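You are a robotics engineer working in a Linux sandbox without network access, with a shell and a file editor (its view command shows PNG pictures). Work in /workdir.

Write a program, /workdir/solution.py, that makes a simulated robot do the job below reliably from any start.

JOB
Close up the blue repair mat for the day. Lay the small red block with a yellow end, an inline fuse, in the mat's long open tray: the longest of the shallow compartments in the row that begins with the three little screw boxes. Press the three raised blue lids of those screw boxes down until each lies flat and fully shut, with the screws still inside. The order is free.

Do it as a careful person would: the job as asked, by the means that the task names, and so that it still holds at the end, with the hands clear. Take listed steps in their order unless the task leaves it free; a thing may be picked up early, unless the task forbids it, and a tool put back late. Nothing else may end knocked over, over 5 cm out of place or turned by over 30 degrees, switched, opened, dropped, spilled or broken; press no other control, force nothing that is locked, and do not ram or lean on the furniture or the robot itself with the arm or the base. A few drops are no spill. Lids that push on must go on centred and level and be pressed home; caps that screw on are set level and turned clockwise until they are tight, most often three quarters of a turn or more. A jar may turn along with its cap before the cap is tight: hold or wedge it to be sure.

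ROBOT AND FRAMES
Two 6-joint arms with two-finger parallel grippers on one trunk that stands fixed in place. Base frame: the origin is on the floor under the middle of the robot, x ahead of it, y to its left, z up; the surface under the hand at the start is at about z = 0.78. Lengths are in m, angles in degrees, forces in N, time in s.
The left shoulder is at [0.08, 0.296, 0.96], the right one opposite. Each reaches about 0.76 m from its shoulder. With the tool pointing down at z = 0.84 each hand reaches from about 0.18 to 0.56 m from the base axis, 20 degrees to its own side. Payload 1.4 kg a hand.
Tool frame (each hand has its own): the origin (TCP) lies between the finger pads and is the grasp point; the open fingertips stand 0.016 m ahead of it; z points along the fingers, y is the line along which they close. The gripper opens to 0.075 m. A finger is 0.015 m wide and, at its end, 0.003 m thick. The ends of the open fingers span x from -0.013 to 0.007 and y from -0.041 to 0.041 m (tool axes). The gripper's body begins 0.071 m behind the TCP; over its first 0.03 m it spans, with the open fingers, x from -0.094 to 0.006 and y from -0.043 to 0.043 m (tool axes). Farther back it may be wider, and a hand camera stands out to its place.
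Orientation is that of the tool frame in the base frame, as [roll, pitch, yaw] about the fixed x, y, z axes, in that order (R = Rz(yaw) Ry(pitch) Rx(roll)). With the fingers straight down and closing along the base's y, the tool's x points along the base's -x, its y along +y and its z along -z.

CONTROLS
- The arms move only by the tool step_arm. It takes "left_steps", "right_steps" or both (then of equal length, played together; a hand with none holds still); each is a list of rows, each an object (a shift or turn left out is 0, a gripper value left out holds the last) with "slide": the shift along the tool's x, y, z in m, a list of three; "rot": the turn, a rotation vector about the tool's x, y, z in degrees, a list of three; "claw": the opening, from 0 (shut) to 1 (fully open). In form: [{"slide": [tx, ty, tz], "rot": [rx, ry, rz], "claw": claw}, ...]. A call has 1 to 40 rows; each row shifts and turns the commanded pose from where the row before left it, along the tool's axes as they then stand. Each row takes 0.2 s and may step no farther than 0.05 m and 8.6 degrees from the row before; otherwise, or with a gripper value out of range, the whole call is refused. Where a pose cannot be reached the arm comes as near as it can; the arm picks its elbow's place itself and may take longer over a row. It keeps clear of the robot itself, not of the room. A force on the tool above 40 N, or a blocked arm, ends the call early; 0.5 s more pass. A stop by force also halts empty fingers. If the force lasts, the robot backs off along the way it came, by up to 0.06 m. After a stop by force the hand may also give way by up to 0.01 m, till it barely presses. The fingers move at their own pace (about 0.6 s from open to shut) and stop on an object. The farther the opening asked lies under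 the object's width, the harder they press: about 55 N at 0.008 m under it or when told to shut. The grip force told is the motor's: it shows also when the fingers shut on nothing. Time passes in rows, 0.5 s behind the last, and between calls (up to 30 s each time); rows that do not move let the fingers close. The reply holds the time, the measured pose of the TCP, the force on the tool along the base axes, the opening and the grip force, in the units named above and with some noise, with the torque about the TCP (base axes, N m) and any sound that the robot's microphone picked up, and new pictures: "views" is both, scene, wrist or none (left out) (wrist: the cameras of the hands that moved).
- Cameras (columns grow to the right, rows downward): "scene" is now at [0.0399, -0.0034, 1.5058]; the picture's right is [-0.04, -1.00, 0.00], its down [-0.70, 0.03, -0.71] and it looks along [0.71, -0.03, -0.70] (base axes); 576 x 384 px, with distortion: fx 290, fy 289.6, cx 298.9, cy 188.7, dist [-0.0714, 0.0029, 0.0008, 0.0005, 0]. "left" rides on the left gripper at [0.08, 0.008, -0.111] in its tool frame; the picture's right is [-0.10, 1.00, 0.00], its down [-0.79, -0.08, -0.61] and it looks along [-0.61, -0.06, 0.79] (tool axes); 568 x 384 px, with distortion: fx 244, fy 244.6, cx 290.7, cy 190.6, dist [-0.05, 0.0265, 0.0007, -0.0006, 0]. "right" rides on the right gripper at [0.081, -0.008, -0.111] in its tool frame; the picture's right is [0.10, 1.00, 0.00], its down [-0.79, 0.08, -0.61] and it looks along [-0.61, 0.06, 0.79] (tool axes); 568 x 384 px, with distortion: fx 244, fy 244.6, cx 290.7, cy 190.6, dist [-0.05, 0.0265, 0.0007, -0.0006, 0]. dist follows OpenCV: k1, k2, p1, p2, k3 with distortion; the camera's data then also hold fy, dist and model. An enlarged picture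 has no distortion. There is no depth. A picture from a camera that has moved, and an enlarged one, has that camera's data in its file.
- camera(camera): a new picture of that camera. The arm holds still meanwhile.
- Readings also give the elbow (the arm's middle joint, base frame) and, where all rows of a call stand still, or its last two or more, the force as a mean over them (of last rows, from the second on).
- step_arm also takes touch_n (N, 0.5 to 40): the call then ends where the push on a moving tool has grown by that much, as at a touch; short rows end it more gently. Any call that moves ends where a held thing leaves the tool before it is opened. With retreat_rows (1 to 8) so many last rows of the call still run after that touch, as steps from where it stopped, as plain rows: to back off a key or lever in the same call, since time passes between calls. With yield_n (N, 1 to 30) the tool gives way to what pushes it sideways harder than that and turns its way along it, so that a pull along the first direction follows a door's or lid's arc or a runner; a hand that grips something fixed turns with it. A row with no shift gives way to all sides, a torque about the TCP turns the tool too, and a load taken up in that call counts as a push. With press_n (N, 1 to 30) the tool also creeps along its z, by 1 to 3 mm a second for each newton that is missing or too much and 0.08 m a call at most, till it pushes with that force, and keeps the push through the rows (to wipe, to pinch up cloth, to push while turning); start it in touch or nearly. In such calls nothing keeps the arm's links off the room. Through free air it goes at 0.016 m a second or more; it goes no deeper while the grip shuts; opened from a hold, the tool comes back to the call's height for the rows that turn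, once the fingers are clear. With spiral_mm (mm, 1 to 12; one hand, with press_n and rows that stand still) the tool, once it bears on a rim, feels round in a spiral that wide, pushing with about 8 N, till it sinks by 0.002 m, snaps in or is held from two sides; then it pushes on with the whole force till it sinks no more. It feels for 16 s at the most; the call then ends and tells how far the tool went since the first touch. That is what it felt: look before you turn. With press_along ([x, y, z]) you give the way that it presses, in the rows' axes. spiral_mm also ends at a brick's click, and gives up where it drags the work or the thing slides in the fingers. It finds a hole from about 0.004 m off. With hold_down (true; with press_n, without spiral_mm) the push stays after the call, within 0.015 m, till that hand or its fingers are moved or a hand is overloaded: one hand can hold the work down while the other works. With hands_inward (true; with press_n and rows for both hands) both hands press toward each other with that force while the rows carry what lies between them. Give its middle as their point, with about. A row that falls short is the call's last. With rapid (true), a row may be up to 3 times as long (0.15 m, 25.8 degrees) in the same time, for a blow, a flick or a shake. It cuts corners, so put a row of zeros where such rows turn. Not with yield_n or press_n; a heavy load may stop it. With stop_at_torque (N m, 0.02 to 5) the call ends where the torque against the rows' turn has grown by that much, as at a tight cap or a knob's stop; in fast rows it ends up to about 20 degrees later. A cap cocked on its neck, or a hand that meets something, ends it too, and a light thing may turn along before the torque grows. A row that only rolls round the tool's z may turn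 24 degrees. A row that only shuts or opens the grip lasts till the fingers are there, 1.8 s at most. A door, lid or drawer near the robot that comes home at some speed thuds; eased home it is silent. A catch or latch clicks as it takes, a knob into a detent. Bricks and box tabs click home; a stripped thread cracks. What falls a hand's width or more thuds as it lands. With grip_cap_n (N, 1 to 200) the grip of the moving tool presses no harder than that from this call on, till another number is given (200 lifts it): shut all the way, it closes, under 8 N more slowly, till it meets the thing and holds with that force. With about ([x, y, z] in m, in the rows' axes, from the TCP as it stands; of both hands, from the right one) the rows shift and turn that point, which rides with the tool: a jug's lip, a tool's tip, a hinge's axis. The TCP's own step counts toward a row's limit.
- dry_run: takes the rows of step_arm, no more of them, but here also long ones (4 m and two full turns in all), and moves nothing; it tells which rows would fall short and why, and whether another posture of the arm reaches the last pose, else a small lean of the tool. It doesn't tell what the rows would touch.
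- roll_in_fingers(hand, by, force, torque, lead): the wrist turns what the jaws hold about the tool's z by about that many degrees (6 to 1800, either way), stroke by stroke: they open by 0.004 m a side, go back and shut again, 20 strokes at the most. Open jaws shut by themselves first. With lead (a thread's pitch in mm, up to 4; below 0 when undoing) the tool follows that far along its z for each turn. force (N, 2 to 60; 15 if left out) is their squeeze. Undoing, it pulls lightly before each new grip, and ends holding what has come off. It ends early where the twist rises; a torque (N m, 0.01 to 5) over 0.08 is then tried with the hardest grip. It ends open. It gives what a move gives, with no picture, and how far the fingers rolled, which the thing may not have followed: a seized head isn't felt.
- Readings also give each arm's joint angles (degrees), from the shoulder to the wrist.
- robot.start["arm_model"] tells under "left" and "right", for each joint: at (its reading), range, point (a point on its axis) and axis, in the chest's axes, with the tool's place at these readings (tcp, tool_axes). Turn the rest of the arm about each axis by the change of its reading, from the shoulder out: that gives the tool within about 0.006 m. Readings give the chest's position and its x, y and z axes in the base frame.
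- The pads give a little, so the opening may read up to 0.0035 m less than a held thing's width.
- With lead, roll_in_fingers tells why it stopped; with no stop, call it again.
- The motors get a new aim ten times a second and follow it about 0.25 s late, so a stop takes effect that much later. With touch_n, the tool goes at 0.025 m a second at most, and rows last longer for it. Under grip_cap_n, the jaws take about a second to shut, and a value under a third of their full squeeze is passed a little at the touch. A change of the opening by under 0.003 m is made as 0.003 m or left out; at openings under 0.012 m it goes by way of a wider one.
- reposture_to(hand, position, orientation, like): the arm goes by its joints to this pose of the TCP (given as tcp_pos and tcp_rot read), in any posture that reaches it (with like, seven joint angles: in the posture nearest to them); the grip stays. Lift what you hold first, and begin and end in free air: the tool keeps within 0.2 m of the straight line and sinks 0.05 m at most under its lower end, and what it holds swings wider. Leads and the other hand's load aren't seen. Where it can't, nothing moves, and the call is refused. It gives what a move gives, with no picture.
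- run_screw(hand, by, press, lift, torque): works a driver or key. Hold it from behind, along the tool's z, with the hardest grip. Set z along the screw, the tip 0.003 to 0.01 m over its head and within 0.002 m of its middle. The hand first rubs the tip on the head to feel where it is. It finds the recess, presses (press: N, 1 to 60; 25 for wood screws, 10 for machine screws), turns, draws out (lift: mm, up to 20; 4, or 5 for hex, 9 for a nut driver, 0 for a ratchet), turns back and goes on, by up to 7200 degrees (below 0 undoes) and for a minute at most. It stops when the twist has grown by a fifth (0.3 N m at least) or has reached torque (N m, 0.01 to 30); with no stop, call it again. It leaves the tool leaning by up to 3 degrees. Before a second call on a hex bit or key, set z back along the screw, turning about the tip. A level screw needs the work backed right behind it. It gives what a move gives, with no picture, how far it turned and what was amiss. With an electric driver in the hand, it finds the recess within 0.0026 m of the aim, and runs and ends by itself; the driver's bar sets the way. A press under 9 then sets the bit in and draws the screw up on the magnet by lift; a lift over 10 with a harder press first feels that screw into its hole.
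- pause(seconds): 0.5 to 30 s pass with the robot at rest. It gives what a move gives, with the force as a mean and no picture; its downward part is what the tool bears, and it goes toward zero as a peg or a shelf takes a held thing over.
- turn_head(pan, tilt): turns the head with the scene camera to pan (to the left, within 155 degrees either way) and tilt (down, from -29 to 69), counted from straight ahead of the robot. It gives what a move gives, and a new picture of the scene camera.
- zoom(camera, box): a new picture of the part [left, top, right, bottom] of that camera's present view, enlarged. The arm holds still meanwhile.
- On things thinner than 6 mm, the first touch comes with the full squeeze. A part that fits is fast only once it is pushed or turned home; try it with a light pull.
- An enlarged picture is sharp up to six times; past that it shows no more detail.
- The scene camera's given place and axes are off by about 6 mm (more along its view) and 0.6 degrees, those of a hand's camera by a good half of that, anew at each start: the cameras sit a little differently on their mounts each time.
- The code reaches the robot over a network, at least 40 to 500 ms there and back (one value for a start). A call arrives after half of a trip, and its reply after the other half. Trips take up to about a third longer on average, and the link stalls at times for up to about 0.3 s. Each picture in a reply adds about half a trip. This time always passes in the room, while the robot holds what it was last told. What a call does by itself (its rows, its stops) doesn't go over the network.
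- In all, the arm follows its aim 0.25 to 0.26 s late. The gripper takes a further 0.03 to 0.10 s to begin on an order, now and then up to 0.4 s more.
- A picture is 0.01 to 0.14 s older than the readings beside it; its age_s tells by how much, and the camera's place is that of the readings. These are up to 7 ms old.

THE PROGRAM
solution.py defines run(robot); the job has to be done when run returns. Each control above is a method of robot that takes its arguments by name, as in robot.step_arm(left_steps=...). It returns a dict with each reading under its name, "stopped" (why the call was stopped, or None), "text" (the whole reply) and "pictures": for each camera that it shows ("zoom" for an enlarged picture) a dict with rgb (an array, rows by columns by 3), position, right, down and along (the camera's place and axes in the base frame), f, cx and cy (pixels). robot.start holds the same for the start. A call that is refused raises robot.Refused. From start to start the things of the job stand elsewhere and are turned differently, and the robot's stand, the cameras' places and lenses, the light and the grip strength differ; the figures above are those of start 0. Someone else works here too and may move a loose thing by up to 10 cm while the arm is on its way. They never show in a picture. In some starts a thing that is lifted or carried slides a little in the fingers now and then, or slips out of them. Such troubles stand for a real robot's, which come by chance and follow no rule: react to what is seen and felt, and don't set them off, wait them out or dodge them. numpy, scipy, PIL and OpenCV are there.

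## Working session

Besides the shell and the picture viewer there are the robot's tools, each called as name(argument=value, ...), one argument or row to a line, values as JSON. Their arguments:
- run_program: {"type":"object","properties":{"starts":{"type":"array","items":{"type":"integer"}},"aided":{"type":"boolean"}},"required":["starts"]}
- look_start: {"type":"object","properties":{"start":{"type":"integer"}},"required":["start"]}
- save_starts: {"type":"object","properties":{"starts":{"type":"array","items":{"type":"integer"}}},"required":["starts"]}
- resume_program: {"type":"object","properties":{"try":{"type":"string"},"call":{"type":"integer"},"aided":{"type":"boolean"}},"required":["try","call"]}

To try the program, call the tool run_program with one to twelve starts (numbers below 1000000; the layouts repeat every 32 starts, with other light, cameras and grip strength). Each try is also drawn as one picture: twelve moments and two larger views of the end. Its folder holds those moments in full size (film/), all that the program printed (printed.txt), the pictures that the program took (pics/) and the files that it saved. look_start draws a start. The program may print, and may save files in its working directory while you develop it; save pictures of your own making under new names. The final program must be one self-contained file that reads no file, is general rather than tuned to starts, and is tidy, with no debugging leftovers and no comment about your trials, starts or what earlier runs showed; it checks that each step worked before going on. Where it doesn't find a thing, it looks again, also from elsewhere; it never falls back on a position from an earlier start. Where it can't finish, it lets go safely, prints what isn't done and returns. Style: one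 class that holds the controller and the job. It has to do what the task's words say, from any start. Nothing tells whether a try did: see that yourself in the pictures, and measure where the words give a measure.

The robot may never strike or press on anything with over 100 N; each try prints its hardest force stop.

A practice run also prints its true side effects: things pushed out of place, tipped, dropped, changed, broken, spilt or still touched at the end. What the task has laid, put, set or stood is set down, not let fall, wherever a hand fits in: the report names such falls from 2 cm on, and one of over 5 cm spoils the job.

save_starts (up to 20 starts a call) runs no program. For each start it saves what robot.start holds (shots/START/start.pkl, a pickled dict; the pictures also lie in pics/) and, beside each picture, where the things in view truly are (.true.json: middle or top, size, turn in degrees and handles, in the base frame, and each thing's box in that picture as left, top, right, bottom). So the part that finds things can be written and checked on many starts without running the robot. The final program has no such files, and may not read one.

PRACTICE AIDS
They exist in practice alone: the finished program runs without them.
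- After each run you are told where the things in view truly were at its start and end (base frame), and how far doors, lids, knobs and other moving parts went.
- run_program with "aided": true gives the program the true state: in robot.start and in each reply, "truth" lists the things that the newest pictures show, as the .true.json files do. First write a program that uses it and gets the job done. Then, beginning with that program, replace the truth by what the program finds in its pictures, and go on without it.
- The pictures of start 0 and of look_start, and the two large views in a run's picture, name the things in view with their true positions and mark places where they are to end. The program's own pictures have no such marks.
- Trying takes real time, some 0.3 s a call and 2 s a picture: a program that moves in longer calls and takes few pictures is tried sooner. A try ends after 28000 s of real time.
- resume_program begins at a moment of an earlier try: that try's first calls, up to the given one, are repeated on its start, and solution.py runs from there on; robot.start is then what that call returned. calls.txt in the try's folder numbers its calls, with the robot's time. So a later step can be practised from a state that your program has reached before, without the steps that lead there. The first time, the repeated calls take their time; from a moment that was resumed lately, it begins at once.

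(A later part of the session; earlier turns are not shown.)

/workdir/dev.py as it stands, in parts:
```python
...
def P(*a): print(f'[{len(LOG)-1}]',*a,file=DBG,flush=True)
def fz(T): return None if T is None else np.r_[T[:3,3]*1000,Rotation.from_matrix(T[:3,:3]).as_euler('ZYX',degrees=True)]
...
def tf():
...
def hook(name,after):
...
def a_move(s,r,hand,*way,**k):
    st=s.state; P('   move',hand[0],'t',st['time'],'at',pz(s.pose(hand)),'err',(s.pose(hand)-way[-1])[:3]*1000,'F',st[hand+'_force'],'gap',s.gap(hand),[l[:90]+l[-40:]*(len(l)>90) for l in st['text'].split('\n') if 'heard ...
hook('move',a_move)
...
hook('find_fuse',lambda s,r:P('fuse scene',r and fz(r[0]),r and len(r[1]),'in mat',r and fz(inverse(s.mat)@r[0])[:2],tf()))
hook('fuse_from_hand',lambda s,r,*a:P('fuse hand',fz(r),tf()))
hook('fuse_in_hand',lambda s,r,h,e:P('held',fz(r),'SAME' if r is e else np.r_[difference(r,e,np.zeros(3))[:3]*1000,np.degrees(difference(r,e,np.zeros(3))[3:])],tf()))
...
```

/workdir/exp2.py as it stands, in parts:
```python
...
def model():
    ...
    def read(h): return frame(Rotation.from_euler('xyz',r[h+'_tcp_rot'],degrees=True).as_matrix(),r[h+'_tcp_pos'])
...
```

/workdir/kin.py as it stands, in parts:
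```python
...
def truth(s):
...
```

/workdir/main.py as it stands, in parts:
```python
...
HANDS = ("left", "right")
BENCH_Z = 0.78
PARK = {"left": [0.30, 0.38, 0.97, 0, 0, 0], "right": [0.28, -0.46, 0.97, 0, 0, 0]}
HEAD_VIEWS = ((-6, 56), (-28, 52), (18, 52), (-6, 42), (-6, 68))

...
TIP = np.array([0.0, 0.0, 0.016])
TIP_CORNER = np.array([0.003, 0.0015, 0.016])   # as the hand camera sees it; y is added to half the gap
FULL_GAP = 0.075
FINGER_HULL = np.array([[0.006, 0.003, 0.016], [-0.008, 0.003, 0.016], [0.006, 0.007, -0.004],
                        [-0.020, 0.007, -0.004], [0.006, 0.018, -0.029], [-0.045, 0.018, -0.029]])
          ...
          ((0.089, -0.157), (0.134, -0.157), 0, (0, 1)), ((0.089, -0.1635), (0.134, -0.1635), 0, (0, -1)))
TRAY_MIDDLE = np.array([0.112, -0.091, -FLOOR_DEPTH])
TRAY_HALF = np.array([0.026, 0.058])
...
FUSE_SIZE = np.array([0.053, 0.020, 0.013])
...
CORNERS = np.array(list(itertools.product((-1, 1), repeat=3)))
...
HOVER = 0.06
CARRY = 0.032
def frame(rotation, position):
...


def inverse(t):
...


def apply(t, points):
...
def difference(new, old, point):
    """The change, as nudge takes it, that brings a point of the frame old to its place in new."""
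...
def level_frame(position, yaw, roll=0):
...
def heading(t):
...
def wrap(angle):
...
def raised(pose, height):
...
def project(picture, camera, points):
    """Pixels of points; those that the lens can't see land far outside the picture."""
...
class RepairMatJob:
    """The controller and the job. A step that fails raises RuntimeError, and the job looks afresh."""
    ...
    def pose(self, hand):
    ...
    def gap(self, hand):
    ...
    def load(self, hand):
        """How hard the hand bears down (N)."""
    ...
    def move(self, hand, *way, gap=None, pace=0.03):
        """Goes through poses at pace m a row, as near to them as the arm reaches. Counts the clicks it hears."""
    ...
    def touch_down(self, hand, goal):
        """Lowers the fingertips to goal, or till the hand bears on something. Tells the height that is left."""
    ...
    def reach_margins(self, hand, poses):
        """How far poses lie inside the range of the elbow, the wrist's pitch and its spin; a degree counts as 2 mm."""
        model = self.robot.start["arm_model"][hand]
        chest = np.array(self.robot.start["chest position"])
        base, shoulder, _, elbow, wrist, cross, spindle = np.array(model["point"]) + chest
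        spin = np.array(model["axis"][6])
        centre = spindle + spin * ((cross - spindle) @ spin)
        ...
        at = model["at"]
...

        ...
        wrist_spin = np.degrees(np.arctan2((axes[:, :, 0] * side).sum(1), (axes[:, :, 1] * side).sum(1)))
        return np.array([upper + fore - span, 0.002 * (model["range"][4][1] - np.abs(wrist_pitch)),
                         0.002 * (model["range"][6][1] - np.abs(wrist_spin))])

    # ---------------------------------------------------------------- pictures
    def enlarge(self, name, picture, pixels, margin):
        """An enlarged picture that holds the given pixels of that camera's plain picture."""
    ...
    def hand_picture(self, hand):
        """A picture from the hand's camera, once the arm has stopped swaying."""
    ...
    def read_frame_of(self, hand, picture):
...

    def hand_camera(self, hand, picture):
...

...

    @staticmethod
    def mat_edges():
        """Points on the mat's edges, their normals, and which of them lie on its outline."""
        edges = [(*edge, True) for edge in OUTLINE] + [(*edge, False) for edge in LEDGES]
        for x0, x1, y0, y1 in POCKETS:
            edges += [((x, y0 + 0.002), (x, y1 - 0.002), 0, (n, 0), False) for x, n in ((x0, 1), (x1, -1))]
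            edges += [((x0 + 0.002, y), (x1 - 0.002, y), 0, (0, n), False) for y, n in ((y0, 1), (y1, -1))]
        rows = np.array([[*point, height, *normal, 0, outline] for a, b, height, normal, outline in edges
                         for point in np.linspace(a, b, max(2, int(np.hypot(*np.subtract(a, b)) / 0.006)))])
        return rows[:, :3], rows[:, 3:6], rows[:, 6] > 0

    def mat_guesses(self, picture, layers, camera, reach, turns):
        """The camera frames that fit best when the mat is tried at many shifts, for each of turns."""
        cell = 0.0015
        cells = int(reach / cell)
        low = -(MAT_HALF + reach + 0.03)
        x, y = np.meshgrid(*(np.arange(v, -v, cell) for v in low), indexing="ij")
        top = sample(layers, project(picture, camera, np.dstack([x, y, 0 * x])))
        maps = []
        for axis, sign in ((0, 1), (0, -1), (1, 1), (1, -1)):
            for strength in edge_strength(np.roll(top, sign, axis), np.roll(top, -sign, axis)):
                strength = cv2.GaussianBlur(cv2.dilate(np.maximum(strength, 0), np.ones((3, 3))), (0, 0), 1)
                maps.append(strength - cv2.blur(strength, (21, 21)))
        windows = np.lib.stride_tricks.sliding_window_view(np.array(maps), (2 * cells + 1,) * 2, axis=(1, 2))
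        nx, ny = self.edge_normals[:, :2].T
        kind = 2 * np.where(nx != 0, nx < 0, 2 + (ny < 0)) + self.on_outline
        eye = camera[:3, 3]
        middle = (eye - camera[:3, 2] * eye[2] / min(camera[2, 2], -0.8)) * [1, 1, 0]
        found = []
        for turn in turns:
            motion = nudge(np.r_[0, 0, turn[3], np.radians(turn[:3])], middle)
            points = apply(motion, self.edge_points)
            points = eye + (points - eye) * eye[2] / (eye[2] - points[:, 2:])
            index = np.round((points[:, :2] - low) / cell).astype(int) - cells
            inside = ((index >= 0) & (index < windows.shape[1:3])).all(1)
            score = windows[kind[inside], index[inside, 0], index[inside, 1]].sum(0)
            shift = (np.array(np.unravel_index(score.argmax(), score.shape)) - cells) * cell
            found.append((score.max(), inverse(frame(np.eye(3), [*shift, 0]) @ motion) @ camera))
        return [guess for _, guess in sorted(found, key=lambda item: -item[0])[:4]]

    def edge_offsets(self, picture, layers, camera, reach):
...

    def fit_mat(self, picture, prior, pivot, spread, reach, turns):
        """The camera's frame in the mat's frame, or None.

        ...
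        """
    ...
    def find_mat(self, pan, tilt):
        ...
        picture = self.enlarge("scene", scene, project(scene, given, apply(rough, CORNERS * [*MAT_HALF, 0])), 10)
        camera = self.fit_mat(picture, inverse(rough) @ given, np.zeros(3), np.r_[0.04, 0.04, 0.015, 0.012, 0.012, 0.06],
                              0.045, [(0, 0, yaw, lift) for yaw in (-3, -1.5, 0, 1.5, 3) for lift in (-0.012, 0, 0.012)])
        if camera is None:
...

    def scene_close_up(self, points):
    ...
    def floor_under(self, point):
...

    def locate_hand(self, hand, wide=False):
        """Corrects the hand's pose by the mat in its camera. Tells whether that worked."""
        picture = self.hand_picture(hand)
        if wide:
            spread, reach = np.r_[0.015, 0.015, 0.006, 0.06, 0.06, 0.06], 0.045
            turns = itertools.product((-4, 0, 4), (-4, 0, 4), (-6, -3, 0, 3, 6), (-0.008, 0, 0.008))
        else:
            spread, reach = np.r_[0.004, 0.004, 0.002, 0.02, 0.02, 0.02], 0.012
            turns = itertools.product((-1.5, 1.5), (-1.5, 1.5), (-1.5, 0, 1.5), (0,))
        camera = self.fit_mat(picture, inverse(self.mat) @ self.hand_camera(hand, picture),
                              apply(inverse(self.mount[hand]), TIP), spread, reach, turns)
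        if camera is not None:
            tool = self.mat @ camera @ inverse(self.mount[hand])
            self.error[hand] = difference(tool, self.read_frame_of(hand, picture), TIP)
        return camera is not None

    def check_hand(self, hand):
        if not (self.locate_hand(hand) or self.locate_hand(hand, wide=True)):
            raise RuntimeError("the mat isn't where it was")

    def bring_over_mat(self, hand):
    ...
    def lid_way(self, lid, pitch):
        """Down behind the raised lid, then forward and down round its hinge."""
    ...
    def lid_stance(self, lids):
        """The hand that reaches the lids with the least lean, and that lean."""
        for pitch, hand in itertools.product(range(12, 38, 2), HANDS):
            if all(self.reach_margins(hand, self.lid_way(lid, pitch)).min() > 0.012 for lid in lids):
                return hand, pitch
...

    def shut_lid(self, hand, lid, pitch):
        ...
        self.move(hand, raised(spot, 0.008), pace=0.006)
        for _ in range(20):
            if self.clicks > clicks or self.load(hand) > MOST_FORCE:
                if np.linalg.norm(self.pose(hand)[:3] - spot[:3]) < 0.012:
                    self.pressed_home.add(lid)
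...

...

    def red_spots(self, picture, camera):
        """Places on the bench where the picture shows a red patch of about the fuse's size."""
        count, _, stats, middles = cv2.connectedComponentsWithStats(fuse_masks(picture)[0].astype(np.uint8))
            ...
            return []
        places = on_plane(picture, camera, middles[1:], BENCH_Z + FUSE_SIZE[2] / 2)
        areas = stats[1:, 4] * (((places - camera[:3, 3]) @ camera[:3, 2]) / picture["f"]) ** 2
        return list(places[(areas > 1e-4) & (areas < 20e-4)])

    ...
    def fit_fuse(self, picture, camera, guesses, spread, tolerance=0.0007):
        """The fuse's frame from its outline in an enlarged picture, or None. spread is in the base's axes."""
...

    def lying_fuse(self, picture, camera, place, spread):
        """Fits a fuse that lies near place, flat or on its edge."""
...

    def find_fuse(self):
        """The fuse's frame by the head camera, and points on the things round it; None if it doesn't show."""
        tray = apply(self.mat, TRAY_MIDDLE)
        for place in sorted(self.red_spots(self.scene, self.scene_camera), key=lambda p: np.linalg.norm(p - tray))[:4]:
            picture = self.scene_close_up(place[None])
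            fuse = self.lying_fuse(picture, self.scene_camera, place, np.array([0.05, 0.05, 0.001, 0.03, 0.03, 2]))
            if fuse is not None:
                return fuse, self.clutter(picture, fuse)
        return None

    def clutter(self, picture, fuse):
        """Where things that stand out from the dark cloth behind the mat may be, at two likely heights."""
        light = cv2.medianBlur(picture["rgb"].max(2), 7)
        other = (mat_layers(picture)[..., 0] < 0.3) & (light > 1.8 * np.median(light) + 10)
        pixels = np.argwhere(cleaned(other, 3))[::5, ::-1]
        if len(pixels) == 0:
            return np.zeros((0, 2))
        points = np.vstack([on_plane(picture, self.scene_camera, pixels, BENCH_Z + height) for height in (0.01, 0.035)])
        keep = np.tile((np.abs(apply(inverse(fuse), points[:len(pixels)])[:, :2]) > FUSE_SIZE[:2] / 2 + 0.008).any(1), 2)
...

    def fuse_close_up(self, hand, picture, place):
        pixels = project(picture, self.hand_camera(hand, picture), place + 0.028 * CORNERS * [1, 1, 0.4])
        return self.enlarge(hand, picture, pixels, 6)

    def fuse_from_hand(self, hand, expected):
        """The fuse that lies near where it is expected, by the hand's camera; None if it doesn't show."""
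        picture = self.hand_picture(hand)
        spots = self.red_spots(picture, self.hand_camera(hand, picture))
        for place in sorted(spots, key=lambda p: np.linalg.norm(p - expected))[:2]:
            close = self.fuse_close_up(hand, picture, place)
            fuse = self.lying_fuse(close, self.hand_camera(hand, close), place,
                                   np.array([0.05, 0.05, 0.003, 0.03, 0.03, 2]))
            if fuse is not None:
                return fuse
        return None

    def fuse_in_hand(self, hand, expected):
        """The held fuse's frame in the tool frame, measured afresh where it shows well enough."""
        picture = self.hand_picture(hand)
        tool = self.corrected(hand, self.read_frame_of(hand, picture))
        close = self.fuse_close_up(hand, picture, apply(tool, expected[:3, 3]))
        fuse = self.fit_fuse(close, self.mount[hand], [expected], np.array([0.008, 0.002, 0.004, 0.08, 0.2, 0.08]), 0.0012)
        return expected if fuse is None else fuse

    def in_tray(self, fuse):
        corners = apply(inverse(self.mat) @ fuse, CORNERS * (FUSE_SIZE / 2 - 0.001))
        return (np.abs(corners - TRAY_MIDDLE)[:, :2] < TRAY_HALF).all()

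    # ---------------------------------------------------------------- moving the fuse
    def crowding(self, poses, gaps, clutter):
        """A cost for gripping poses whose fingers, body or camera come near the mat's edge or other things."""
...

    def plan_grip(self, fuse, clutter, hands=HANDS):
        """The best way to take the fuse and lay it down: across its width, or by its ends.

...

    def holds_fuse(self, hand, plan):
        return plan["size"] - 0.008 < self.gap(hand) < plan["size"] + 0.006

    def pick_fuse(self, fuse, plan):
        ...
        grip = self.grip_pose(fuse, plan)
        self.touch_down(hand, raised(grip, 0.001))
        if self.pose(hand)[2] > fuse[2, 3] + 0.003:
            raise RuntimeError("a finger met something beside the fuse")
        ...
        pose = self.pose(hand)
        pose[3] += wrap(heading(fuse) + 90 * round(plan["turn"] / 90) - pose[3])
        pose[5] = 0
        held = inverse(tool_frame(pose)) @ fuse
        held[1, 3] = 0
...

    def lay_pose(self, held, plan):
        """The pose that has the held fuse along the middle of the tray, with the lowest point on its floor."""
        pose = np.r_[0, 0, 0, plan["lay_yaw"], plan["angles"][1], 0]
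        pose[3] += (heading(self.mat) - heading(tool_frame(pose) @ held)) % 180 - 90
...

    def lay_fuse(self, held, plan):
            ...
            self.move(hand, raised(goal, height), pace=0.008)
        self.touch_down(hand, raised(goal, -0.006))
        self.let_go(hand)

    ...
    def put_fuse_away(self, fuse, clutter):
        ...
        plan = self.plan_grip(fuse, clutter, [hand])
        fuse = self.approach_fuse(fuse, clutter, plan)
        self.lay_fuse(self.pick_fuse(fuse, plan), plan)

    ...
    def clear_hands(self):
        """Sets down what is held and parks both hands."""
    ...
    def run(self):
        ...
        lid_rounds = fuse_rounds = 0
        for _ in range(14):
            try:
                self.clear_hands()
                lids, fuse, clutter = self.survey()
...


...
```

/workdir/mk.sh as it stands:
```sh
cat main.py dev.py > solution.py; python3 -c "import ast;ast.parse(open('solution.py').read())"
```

View /workdir/v/a.png

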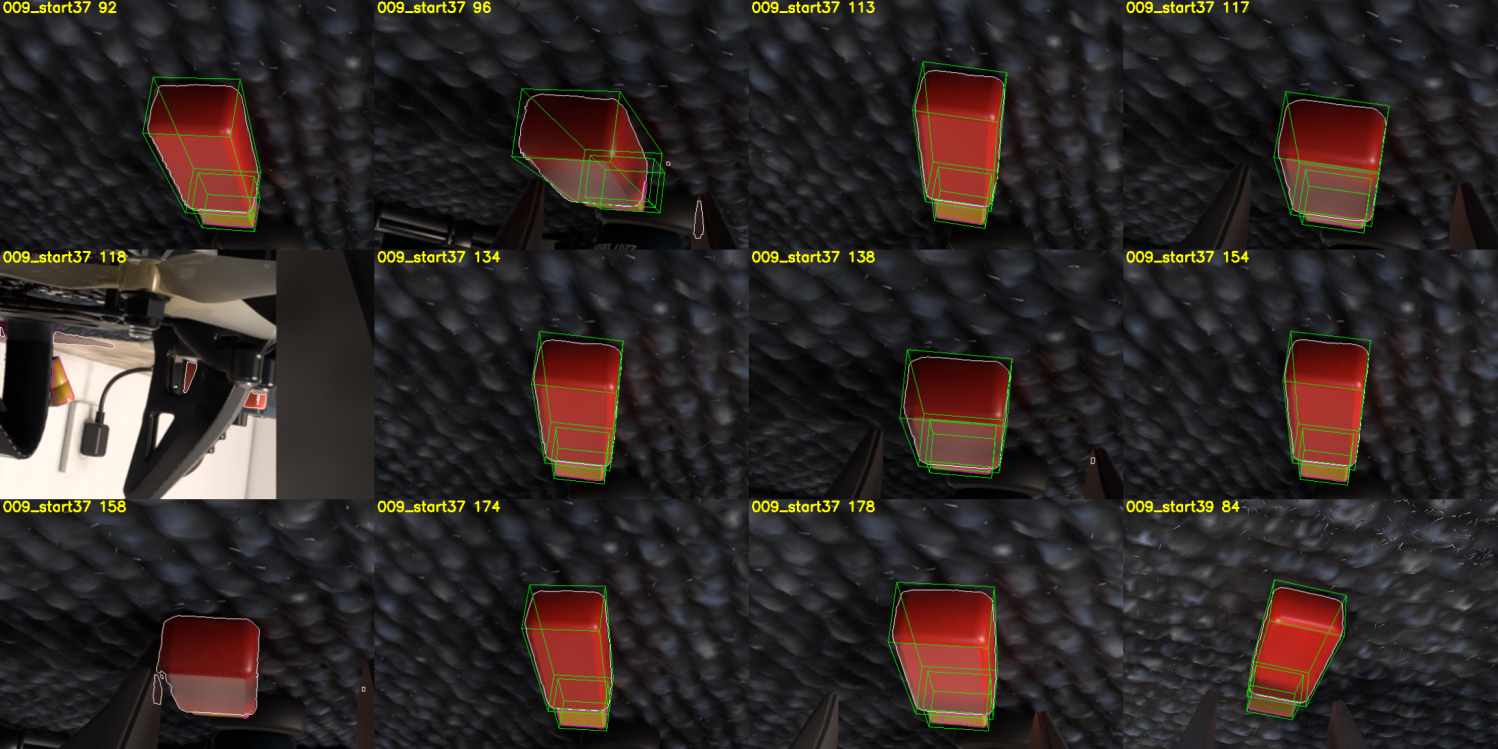

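```bash
cd /workdir && python3 - <<'E'
s=open('main.py').read()
s=s.replace("FULL_GAP = 0.075\n","FULL_GAP = 0.075\n")
s=s.replace("HEAD_VIEWS =","ELBOW_RESERVE = 0.014   # an arm that is stretched farther sways and misreads its forces\nHEAD_VIEWS =")
s=s.replace("return np.array([upper + fore - span, 0.002","return np.array([upper + fore - span - ELBOW_RESERVE, 0.002")
s=s.replace("0.002 * (model[\"range\"][4][1] - np.abs(wrist_pitch)),\n                         0.002 * (model","\n                         0.002 * (model[\"range\"][4][1] - np.abs(wrist_pitch)),\n                         0.002 * (model").replace("ELBOW_RESERVE, \n","ELBOW_RESERVE,\n")
s=s.replace("self.reach_margins(hand, self.lid_way(lid, pitch)).min() > 0.012","self.reach_margins(hand, self.lid_way(lid, pitch)).min() > 0.006")
s=s.replace("range(12, 38, 2), HANDS","range(12, 42, 2), HANDS")

# locate: narrow, then wide
s=s.replace('''    def locate_hand(self, hand, wide=False):
        """Corrects the hand's pose by the mat in its camera. Tells whether that worked."""
        picture = self.hand_picture(hand)
        if wide:
            spread, reach = np.r_[0.015, 0.015, 0.006, 0.06, 0.06, 0.06], 0.045
            turns = itertools.product((-4, 0, 4), (-4, 0, 4), (-6, -3, 0, 3, 6), (-0.008, 0, 0.008))
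        else:
            spread, reach = np.r_[0.004, 0.004, 0.002, 0.02, 0.02, 0.02], 0.012
            turns = itertools.product((-1.5, 1.5), (-1.5, 1.5), (-1.5, 0, 1.5), (0,))
        camera = self.fit_mat(picture, inverse(self.mat) @ self.hand_camera(hand, picture),
                              apply(inverse(self.mount[hand]), TIP), spread, reach, turns)
        if camera is not None:
            tool = self.mat @ camera @ inverse(self.mount[hand])
            self.error[hand] = difference(tool, self.read_frame_of(hand, picture), TIP)
        return camera is not None

    def check_hand(self, hand):
        if not (self.locate_hand(hand) or self.locate_hand(hand, wide=True)):
            raise RuntimeError("the mat isn't where it was")
''','''    def locate_hand(self, hand, far_off=False):
        """Corrects the hand's pose by the mat in its camera. Tells whether that worked."""
        picture = self.hand_picture(hand)
        for spread, reach, turns in (WIDE_SEARCH,) if far_off else (NEAR_SEARCH, WIDE_SEARCH):
            camera = self.fit_mat(picture, inverse(self.mat) @ self.hand_camera(hand, picture),
                                  apply(inverse(self.mount[hand]), TIP), spread, reach, turns)
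            if camera is not None:
                tool = self.mat @ camera @ inverse(self.mount[hand])
                self.error[hand] = difference(tool, self.read_frame_of(hand, picture), TIP)
                return True
        return False

    def check_hand(self, hand):
        if not self.locate_hand(hand):
            raise RuntimeError("the mat isn't where it was")
''')
s=s.replace("self.locate_hand(hand, wide=True)","self.locate_hand(hand, far_off=True)")
s=s.replace('''TRAY_MIDDLE =''','''# Searches for the mat: how far the camera may be off (shifts, then turns), the reach, and the tilts, turns and lifts to try.
HEAD_SEARCH = (np.array([0.04, 0.04, 0.015, 0.012, 0.012, 0.06]), 0.045,
               list(itertools.product([0], [0], (-3, -1.5, 0, 1.5, 3), (-0.012, 0, 0.012))))
WIDE_SEARCH = (np.array([0.015, 0.015, 0.008, 0.06, 0.06, 0.06]), 0.045,
               list(itertools.product((-4, 0, 4), (-4, 0, 4), (-6, -3, 0, 3, 6), (-0.008, 0, 0.008))))
NEAR_SEARCH = (np.array([0.004, 0.004, 0.003, 0.02, 0.02, 0.02]), 0.012,
               list(itertools.product((-1.5, 1.5), (-1.5, 1.5), (-1.5, 0, 1.5), [0])))
TRAY_MIDDLE =''',1)
s=s.replace('''np.zeros(3), np.r_[0.04, 0.04, 0.015, 0.012, 0.012, 0.06],
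                              0.045, [(0, 0, yaw, lift) for yaw in (-3, -1.5, 0, 1.5, 3) for lift in (-0.012, 0, 0.012)])''','''np.zeros(3), *HEAD_SEARCH)''')

a=s.index("    def fuse_close_up("); b=s.index("    def fuse_in_hand(")
s=s[:a]+'''    def fuse_close_up(self, hand, picture, place):
        pixels = project(picture, self.hand_camera(hand, picture), place + 0.034 * CORNERS * [1, 1, 0.4])
        return self.enlarge(hand, picture, pixels, 6)

    def follow_fuse(self, hand, fuse, known):
        """The fuse as the hand's camera sees it. If its place is known to this hand, a red patch there will do."""
        picture = self.hand_picture(hand)
        camera = self.hand_camera(hand, picture)
        spots = self.red_spots(picture, camera, fuse[2, 3])
        place = min(spots, key=lambda spot: np.linalg.norm(spot - fuse[:3, 3]), default=None)
        if place is None or np.linalg.norm(place - fuse[:3, 3]) > 0.05:
            raise RuntimeError("the hand's camera doesn't find the fuse")
        sight = fuse[:3, 3] - camera[:3, 3]
        seen = None
        if not known or -sight[2] > 0.4 * np.linalg.norm(sight):
            close = self.fuse_close_up(hand, picture, place)
            seen = self.fit_fuse(close, self.hand_camera(hand, close),
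                                 [frame(fuse[:3, :3], place), fuse], np.array([0.03, 0.03, 0.008, 0.04, 0.04, 0.3]))
        if seen is None and known and np.linalg.norm(place - fuse[:3, 3]) < 0.03:
            return fuse
        if seen is None:
            raise RuntimeError("the hand's camera doesn't make out the fuse")
        shift, turn = np.linalg.norm(seen[:2, 3] - fuse[:2, 3]), abs(wrap(heading(seen) - heading(fuse)))
        if shift > (0.012 if known else 0.025) or turn > 12:
            raise RuntimeError("the fuse has moved")
        return seen

'''+s[b:]
s=s.replace('''    def red_spots(self, picture, camera):
        """Places on the bench where the picture shows a red patch of about the fuse's size."""''','''    @staticmethod
    def red_spots(picture, camera, height):
        """Places at that height where the picture shows a red patch of about the fuse's size."""''')
s=s.replace("middles[1:], BENCH_Z + FUSE_SIZE[2] / 2)","middles[1:], height)")
s=s.replace("(areas > 1e-4) & (areas < 20e-4)","(areas > 1e-4) & (areas < 25e-4)")
a=s.index("    def lying_fuse("); b=s.index("    def clutter(")
s=s[:a]+'''    def find_fuse(self):
        """The fuse's frame by the head camera, and points on the things round it; None if it doesn't show.

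        It may lie flat or on its edge, and level or with one end on a rim.
        """
        tray = apply(self.mat, TRAY_MIDDLE)
        spots = self.red_spots(self.scene, self.scene_camera, BENCH_Z + FUSE_SIZE[2] / 2)
        for place in sorted(spots, key=lambda spot: np.linalg.norm(spot - tray))[:4]:
            picture = self.scene_close_up(place[None])
            guesses = [level_frame([*place[:2], self.floor_under(place) + height / 2], yaw, roll)
                       for height, roll in ((FUSE_SIZE[2], 0), (FUSE_SIZE[1], 90)) for yaw in range(0, 360, 60)]
            for lift, tilt in ((0.001, 0.03), (0.003, 0.2)):
                fuse = self.fit_fuse(picture, self.scene_camera, guesses, np.array([0.05, 0.05, lift, tilt, tilt, 2]))
                if fuse is not None:
                    return fuse, self.clutter(picture, fuse)
        return None

'''+s[b:]

a=s.index("    def plan_grip("); b=s.index("    def holds_fuse(")
s=s[:a]+'''    @staticmethod
    def grip_options(fuse):
        """Ways to take the fuse, across its width or by its ends, and how awkward each is in itself.

        Fingers that stand askew turn the fuse square as they shut. short moves the grip toward the near end.
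        """
        pitches, rooms = range(-20, 47, 2), (0.026, 0.014)
        turn, skew, pitch, roll, short, room = np.array([
            *itertools.product((0, 180), range(-32, 33, 8), pitches, range(-12, 13, 4), (0, 0.011), rooms),
            *itertools.product((90, 270), [0], pitches, [0], [0], rooms)]).T
        by_ends = turn % 180 != 0
        size = np.where(by_ends, FUSE_SIZE[0], FUSE_SIZE[1] if abs(fuse[2, 2]) > 0.7 else FUSE_SIZE[2])
        slant = np.radians(np.abs(skew))
        return {"turn": turn, "skew": skew, "pitch": pitch, "roll": roll, "by_ends": by_ends, "size": size,
                "along": np.where(by_ends, 0, -0.004 - short * np.cos(np.radians(turn))),
                "gap": np.minimum(size / np.cos(slant) + 0.03 * np.tan(slant) + room, FULL_GAP),
                "cost": (pitch / np.where(pitch > 0, 24, 12)) ** 2 + np.clip(pitch - 34, 0, None) / 4 + (roll / 7) ** 2
                + (skew / 15) ** 2 + 60 * short + 2.0 * by_ends + 0.7 * (room < 0.02)}

    @staticmethod
    def grip_pose(fuse, grip):
        """The fingertips at the foot of the fuse, for one grip or for all options at once."""
        yaw = wrap(heading(fuse) + grip["turn"] + grip["skew"])
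        lean = np.sin(np.radians(grip["pitch"]))
        foot = fuse[2, 3] - FUSE_SIZE[2 if abs(fuse[2, 2]) > 0.7 else 1] / 2
        return np.stack([fuse[0, 3] + fuse[0, 0] * grip["along"] + 0.005 * lean * np.cos(np.radians(yaw)),
                         fuse[1, 3] + fuse[1, 0] * grip["along"] + 0.005 * lean * np.sin(np.radians(yaw)),
                         foot + 0.001 + 0.005 * np.abs(lean), yaw, grip["pitch"], grip["roll"]], axis=-1)

    def plan_grip(self, fuse, clutter, hands=HANDS):
        """The best hand and grip to take the fuse and lay it down with the same lean, so that it stays level."""
        options = self.grip_options(fuse)
        grips = self.grip_pose(fuse, options)
        cost = options["cost"] + self.crowding(grips, options["gap"], clutter)
        best, best_cost = None, np.inf
        for hand, side in itertools.product(hands, (90, -90)):
            lays = grips * [0, 0, 0, 0, 1, 0]
            lays[:, :3] = apply(self.mat, TRAY_MIDDLE)
            lays[:, 3] = np.where(options["by_ends"], 0, side) + heading(self.mat)
            margin = np.min([self.reach_margins(hand, poses) for poses in (
                grips, raised(grips, CARRY), raised((grips + lays) / 2, CARRY), raised(lays, CARRY), lays)], axis=(0, 1))
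            total = cost + 7 * np.clip(1 - margin / 0.022, 0, None) ** 2 + np.abs(grips - lays)[:, 3] / 400
            total[margin < -0.004] = np.inf
            i = total.argmin()
            if total[i] < best_cost:
                best_cost = total[i]
                best = {name: values[i] for name, values in options.items()} | {"hand": hand, "lay_yaw": lays[i, 3]}
        if best is None:
            raise RuntimeError("the fuse is out of reach")
        return best

    def approach_fuse(self, fuse, plan):
        """Brings the open fingers just over the fuse, following it by the hand's camera."""
        hand = plan["hand"]
        hover = raised(self.grip_pose(fuse, plan), HOVER)
        beside = np.clip(apply(inverse(self.mat), hover[:3])[1], -0.1, 0.1)
        self.move(hand, np.r_[apply(self.mat, [0.10, beside, 0.07]), hover[3:]], gap=plan["gap"])
        self.locate_hand(hand)
        self.move(hand, hover, pace=0.02)
        fuse = self.follow_fuse(hand, fuse, known=False)
        for height in (0.036, 0.022, 0.022, 0.022):
            self.move(hand, raised(self.grip_pose(fuse, plan), height), pace=0.008)
            fuse = self.follow_fuse(hand, fuse, known=True)
            if height < 0.03 and np.linalg.norm(self.pose(hand)[:2] - self.grip_pose(fuse, plan)[:2]) < 0.004:
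                break
        return fuse

'''+s[b:]
s=s.replace('''        self.touch_down(hand, raised(grip, 0.001))
''','''        self.touch_down(hand, grip)
''')
s=s.replace('''        pose[3] += wrap(heading(fuse) + 90 * round(plan["turn"] / 90) - pose[3])
        pose[5] = 0
''','''        pose[3], pose[5] = heading(fuse) + plan["turn"], 0
''')
s=s.replace('''        pose = np.r_[0, 0, 0, plan["lay_yaw"], plan["angles"][1], 0]''','''        pose = np.r_[0, 0, 0, plan["lay_yaw"], plan["pitch"], 0]''')
s=s.replace('''        self.touch_down(hand, raised(goal, -0.006))
''','''        goal[2] = self.floor_under(goal[:3]) - 0.002
        self.touch_down(hand, goal)
''')
s=s.replace("fuse = self.approach_fuse(fuse, clutter, plan)","fuse = self.approach_fuse(fuse, plan)")
s=s.replace('''        for _ in range(14):
            try:
                self.clear_hands()''','''        for _ in range(20):
            try:
                self.clear_hands()''')
open('main.py','w').write(s)
d=open('dev.py').read()
d=d.replace("hook('fuse_from_hand',lambda s,r,*a:P('fuse hand',fz(r),tf()))","hook('follow_fuse',lambda s,r,h,f,**k:P('fuse hand',fz(r),'SAME' if r is f else '',tf()))")
d=d.replace("'gap',s.gap(hand),[l","'gap',s.gap(hand),'elb',st[hand+'_joint angles'][3],[l")
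open('dev.py','w').write(d)
E
sh mk.sh; cat t3.py
```

```text
import pickle,types,time
from main import *
from kin import Arm,truth,tool
np.set_printoptions(precision=1,suppress=True,linewidth=200)
for s in range(32):
    st=pickle.load(open(f'shots/{s}/start.pkl','rb')); T=truth(s); f=T['inline fuse']
    j=RepairMatJob(types.SimpleNamespace(start=st)); j.mat=level_frame([*T['silicone repair mat']['centre'][:2],0.789],0)
    t=time.time(); p=j.plan_grip(level_frame(f['centre'],f['yaw']),np.zeros((0,2))); g=j.grip_pose(level_frame(f['centre'],f['yaw']),p)
    A=Arm(st,p['hand']); Tt=tool_frame(g); q0=A.at.copy(); az=np.arctan2(g[1]-A.pt[0][1],g[0]-0.06); sg=1 if p['hand']=='right' else -1
    q0[0]=sg*az; q0[5]=np.clip(sg*((az-np.radians(g[3])+np.pi)%(2*np.pi)-np.pi),-2,2); q=A.ik(Tt[:3,3],Tt[:3,:3],q0)
    print(s,f['centre'][:2],f['yaw'],p['hand'],p['angles'],p['turn'],p['lay_yaw'],round(p['gap'],3),'m',j.reach_margin(p['hand'],g[None])*1000,None if q is None else np.degrees(q).round(),j.lid_stance([0,1,2]),round(time.time()-t,1))
```

```bash
cd /workdir && cat > t3.py <<'E'
import pickle,types,time
from main import *
from kin import truth
np.set_printoptions(precision=1,suppress=True,linewidth=200)
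for s in range(32):
    st=pickle.load(open(f'shots/{s}/start.pkl','rb')); T=truth(s); f=T['inline fuse']
    j=RepairMatJob(types.SimpleNamespace(start=st)); j.mat=level_frame([*T['silicone repair mat']['centre'][:2],0.789],0)
    F=level_frame(f['centre'],f['yaw'])
    t=time.time(); p=j.plan_grip(F,np.zeros((0,2))); g=j.grip_pose(F,p)
    print(s,f['centre'][:2],f['yaw'],p['hand'][0],g[3:],'turn',p['turn'],p['skew'],'along',round(p['along']*1000),p['lay_yaw'],round(p['gap'],3),'m',j.reach_margins(p['hand'],g[None]).ravel()*1000,j.lid_stance([0,1,2]),round(time.time()-t,1))
E
python3 t3.py
```

```text
0 [0.567, 0.047] 144.0 l [-36.  30.   0.] turn 180.0 0.0 along -4 -90.0 0.046 m [ 33.1 116.8 218. ] ('left', 12) 0.5
1 [0.536, -0.221] 102.0 r [102.   0.   0.] turn 0.0 0.0 along -4 90.0 0.046 m [33.4 55.4 60.3] ('left', 14) 0.5
2 [0.597, -0.073] -39.0 r [-31.  34.   8.] turn 0.0 8.0 along -4 90.0 0.05 m [ 25.5 107.6 135.9] ('left', 32) 0.5
3 [0.571, -0.211] 90.0 r [-98.  -2.   4.] turn 180.0 -8.0 along -4 -90.0 0.05 m [28.9 62.2 31.2] ('left', 14) 0.5
4 [0.53, -0.099] 107.0 r [-73.   0.   4.] turn 180.0 0.0 along -4 -90.0 0.046 m [25.6 59.4 54.5] ('left', 14) 0.5
5 [0.602, -0.09] 80.0 r [72. 32. -8.] turn 0.0 -8.0 along -4 90.0 0.05 m [ 25.6 107.1 141.9] ('left', 14) 0.5
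6 [0.606, -0.132] -30.0 r [-30.  32.   4.] turn 0.0 0.0 along -4 90.0 0.046 m [ 26.2 102.9 145.8] ('left', 12) 0.5
7 [0.58, -0.236] -2.0 r [-2. 18.  0.] turn 0.0 0.0 along -4 90.0 0.046 m [ 31.   89.  218.3] ('left', 22) 0.5
8 [0.509, -0.335] -95.0 r [85. -2.  0.] turn 180.0 0.0 along 7 90.0 0.046 m [62.6 68.2 68. ] ('left', 22) 0.5
9 [0.582, -0.275] 76.0 r [-104.   -4.    4.] turn 180.0 0.0 along -4 -90.0 0.046 m [26.4 61.9 34.5] ('left', 24) 0.5
10 [0.616, -0.171] 15.0 r [15. 28.  0.] turn 0.0 0.0 along -4 90.0 0.046 m [ 29.7 111.1 232.3] ('left', 22) 0.5
11 [0.563, -0.16] 176.0 r [-4. 20.  0.] turn 180.0 0.0 along -4 90.0 0.046 m [ 32.2  92.1 198. ] ('left', 12) 0.5
12 [0.531, -0.011] -48.0 l [-48.  30.   0.] turn 0.0 0.0 along -4 -90.0 0.046 m [ 41.4 119.6 207.9] ('left', 12) 0.5
13 [0.614, -0.173] -1.0 r [-1. 28.  0.] turn 0.0 0.0 along -4 90.0 0.046 m [ 29.2 109.1 209. ] ('left', 12) 0.5
14 [0.629, -0.232] -23.0 r [-23.  32.   0.] turn 0.0 0.0 along -4 90.0 0.046 m [ 30.4 111.6 178.1] ('left', 14) 0.5
15 [0.552, -0.079] 136.0 r [136.  -2.  -8.] turn 0.0 0.0 along -4 90.0 0.046 m [27.3 69.6 19.9] ('left', 12) 0.5
16 [0.57, 0.002] 67.0 r [59. 34. -4.] turn 0.0 -8.0 along -4 90.0 0.05 m [ 28.5 120.5 184.6] ('left', 12) 0.5
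17 [0.636, -0.182] 23.0 r [23. 32.  0.] turn 0.0 0.0 along -4 90.0 0.046 m [ 27.7 118.2 214.3] ('left', 12) 0.5
18 [0.591, -0.224] 27.0 r [27. 20.  0.] turn 0.0 0.0 along -4 90.0 0.046 m [ 25.3  88.5 198.8] ('left', 24) 0.5
19 [0.634, -0.201] 134.0 r [-30.  34.   4.] turn 180.0 16.0 along -4 90.0 0.055 m [ 24.5 111.7 163. ] ('left', 22) 0.5
20 [0.538, -0.204] -113.0 r [67. 12.  0.] turn 180.0 0.0 along -4 90.0 0.046 m [ 30.7  66.6 127.9] ('left', 14) 0.5
21 [0.603, -0.133] -126.0 r [54. 30. -4.] turn 180.0 0.0 along -4 90.0 0.046 m [ 26.6 106.9 167.6] ('left', 22) 0.5
22 [0.579, -0.193] 114.0 r [122.  -6.  -4.] turn 0.0 8.0 along -4 90.0 0.05 m [24.  62.6 25.9] ('left', 22) 0.5
23 [0.581, -0.103] 168.0 r [-12.  30.   0.] turn 180.0 0.0 along -4 90.0 0.046 m [ 30.1 105.7 172.6] ('left', 22) 0.5
24 [0.524, -0.163] 71.0 r [71.  8.  0.] turn 0.0 0.0 along -4 90.0 0.046 m [ 28.9  61.5 130.3] ('left', 14) 0.5
25 [0.56, -0.017] -74.0 r [16. 30.  0.] turn 90.0 0.0 along 0 0.0 0.075 m [ 28.  113.2 210.2] ('left', 14) 0.5
26 [0.658, -0.012] 116.0 r [26. 46.  0.] turn 270.0 0.0 along 0 0.0 0.075 m [  7.3 141.6 235.5] ('left', 20) 0.5
27 [0.639, -0.033] -123.0 r [49. 42. -4.] turn 180.0 -8.0 along 7 90.0 0.05 m [ 18.9 135.3 195.2] ('left', 12) 0.5
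28 [0.518, -0.071] 113.0 r [-67.   0.   4.] turn 180.0 0.0 along -4 -90.0 0.046 m [22.7 57.8 59.7] ('left', 14) 0.5
29 [0.639, -0.148] 140.0 r [-32.  36.   8.] turn 180.0 8.0 along 7 90.0 0.05 m [ 25.3 116.9 151.5] ('left', 22) 0.5
30 [0.559, -0.057] 138.0 r [138. -10.  -8.] turn 0.0 0.0 along -4 90.0 0.046 m [23.  73.8 21.6] ('left', 22) 0.5
31 [0.615, -0.203] -121.0 r [59. 32. -4.] turn 180.0 0.0 along -4 90.0 0.046 m [ 27.  102.1 142.7] ('left', 32) 0.5
```

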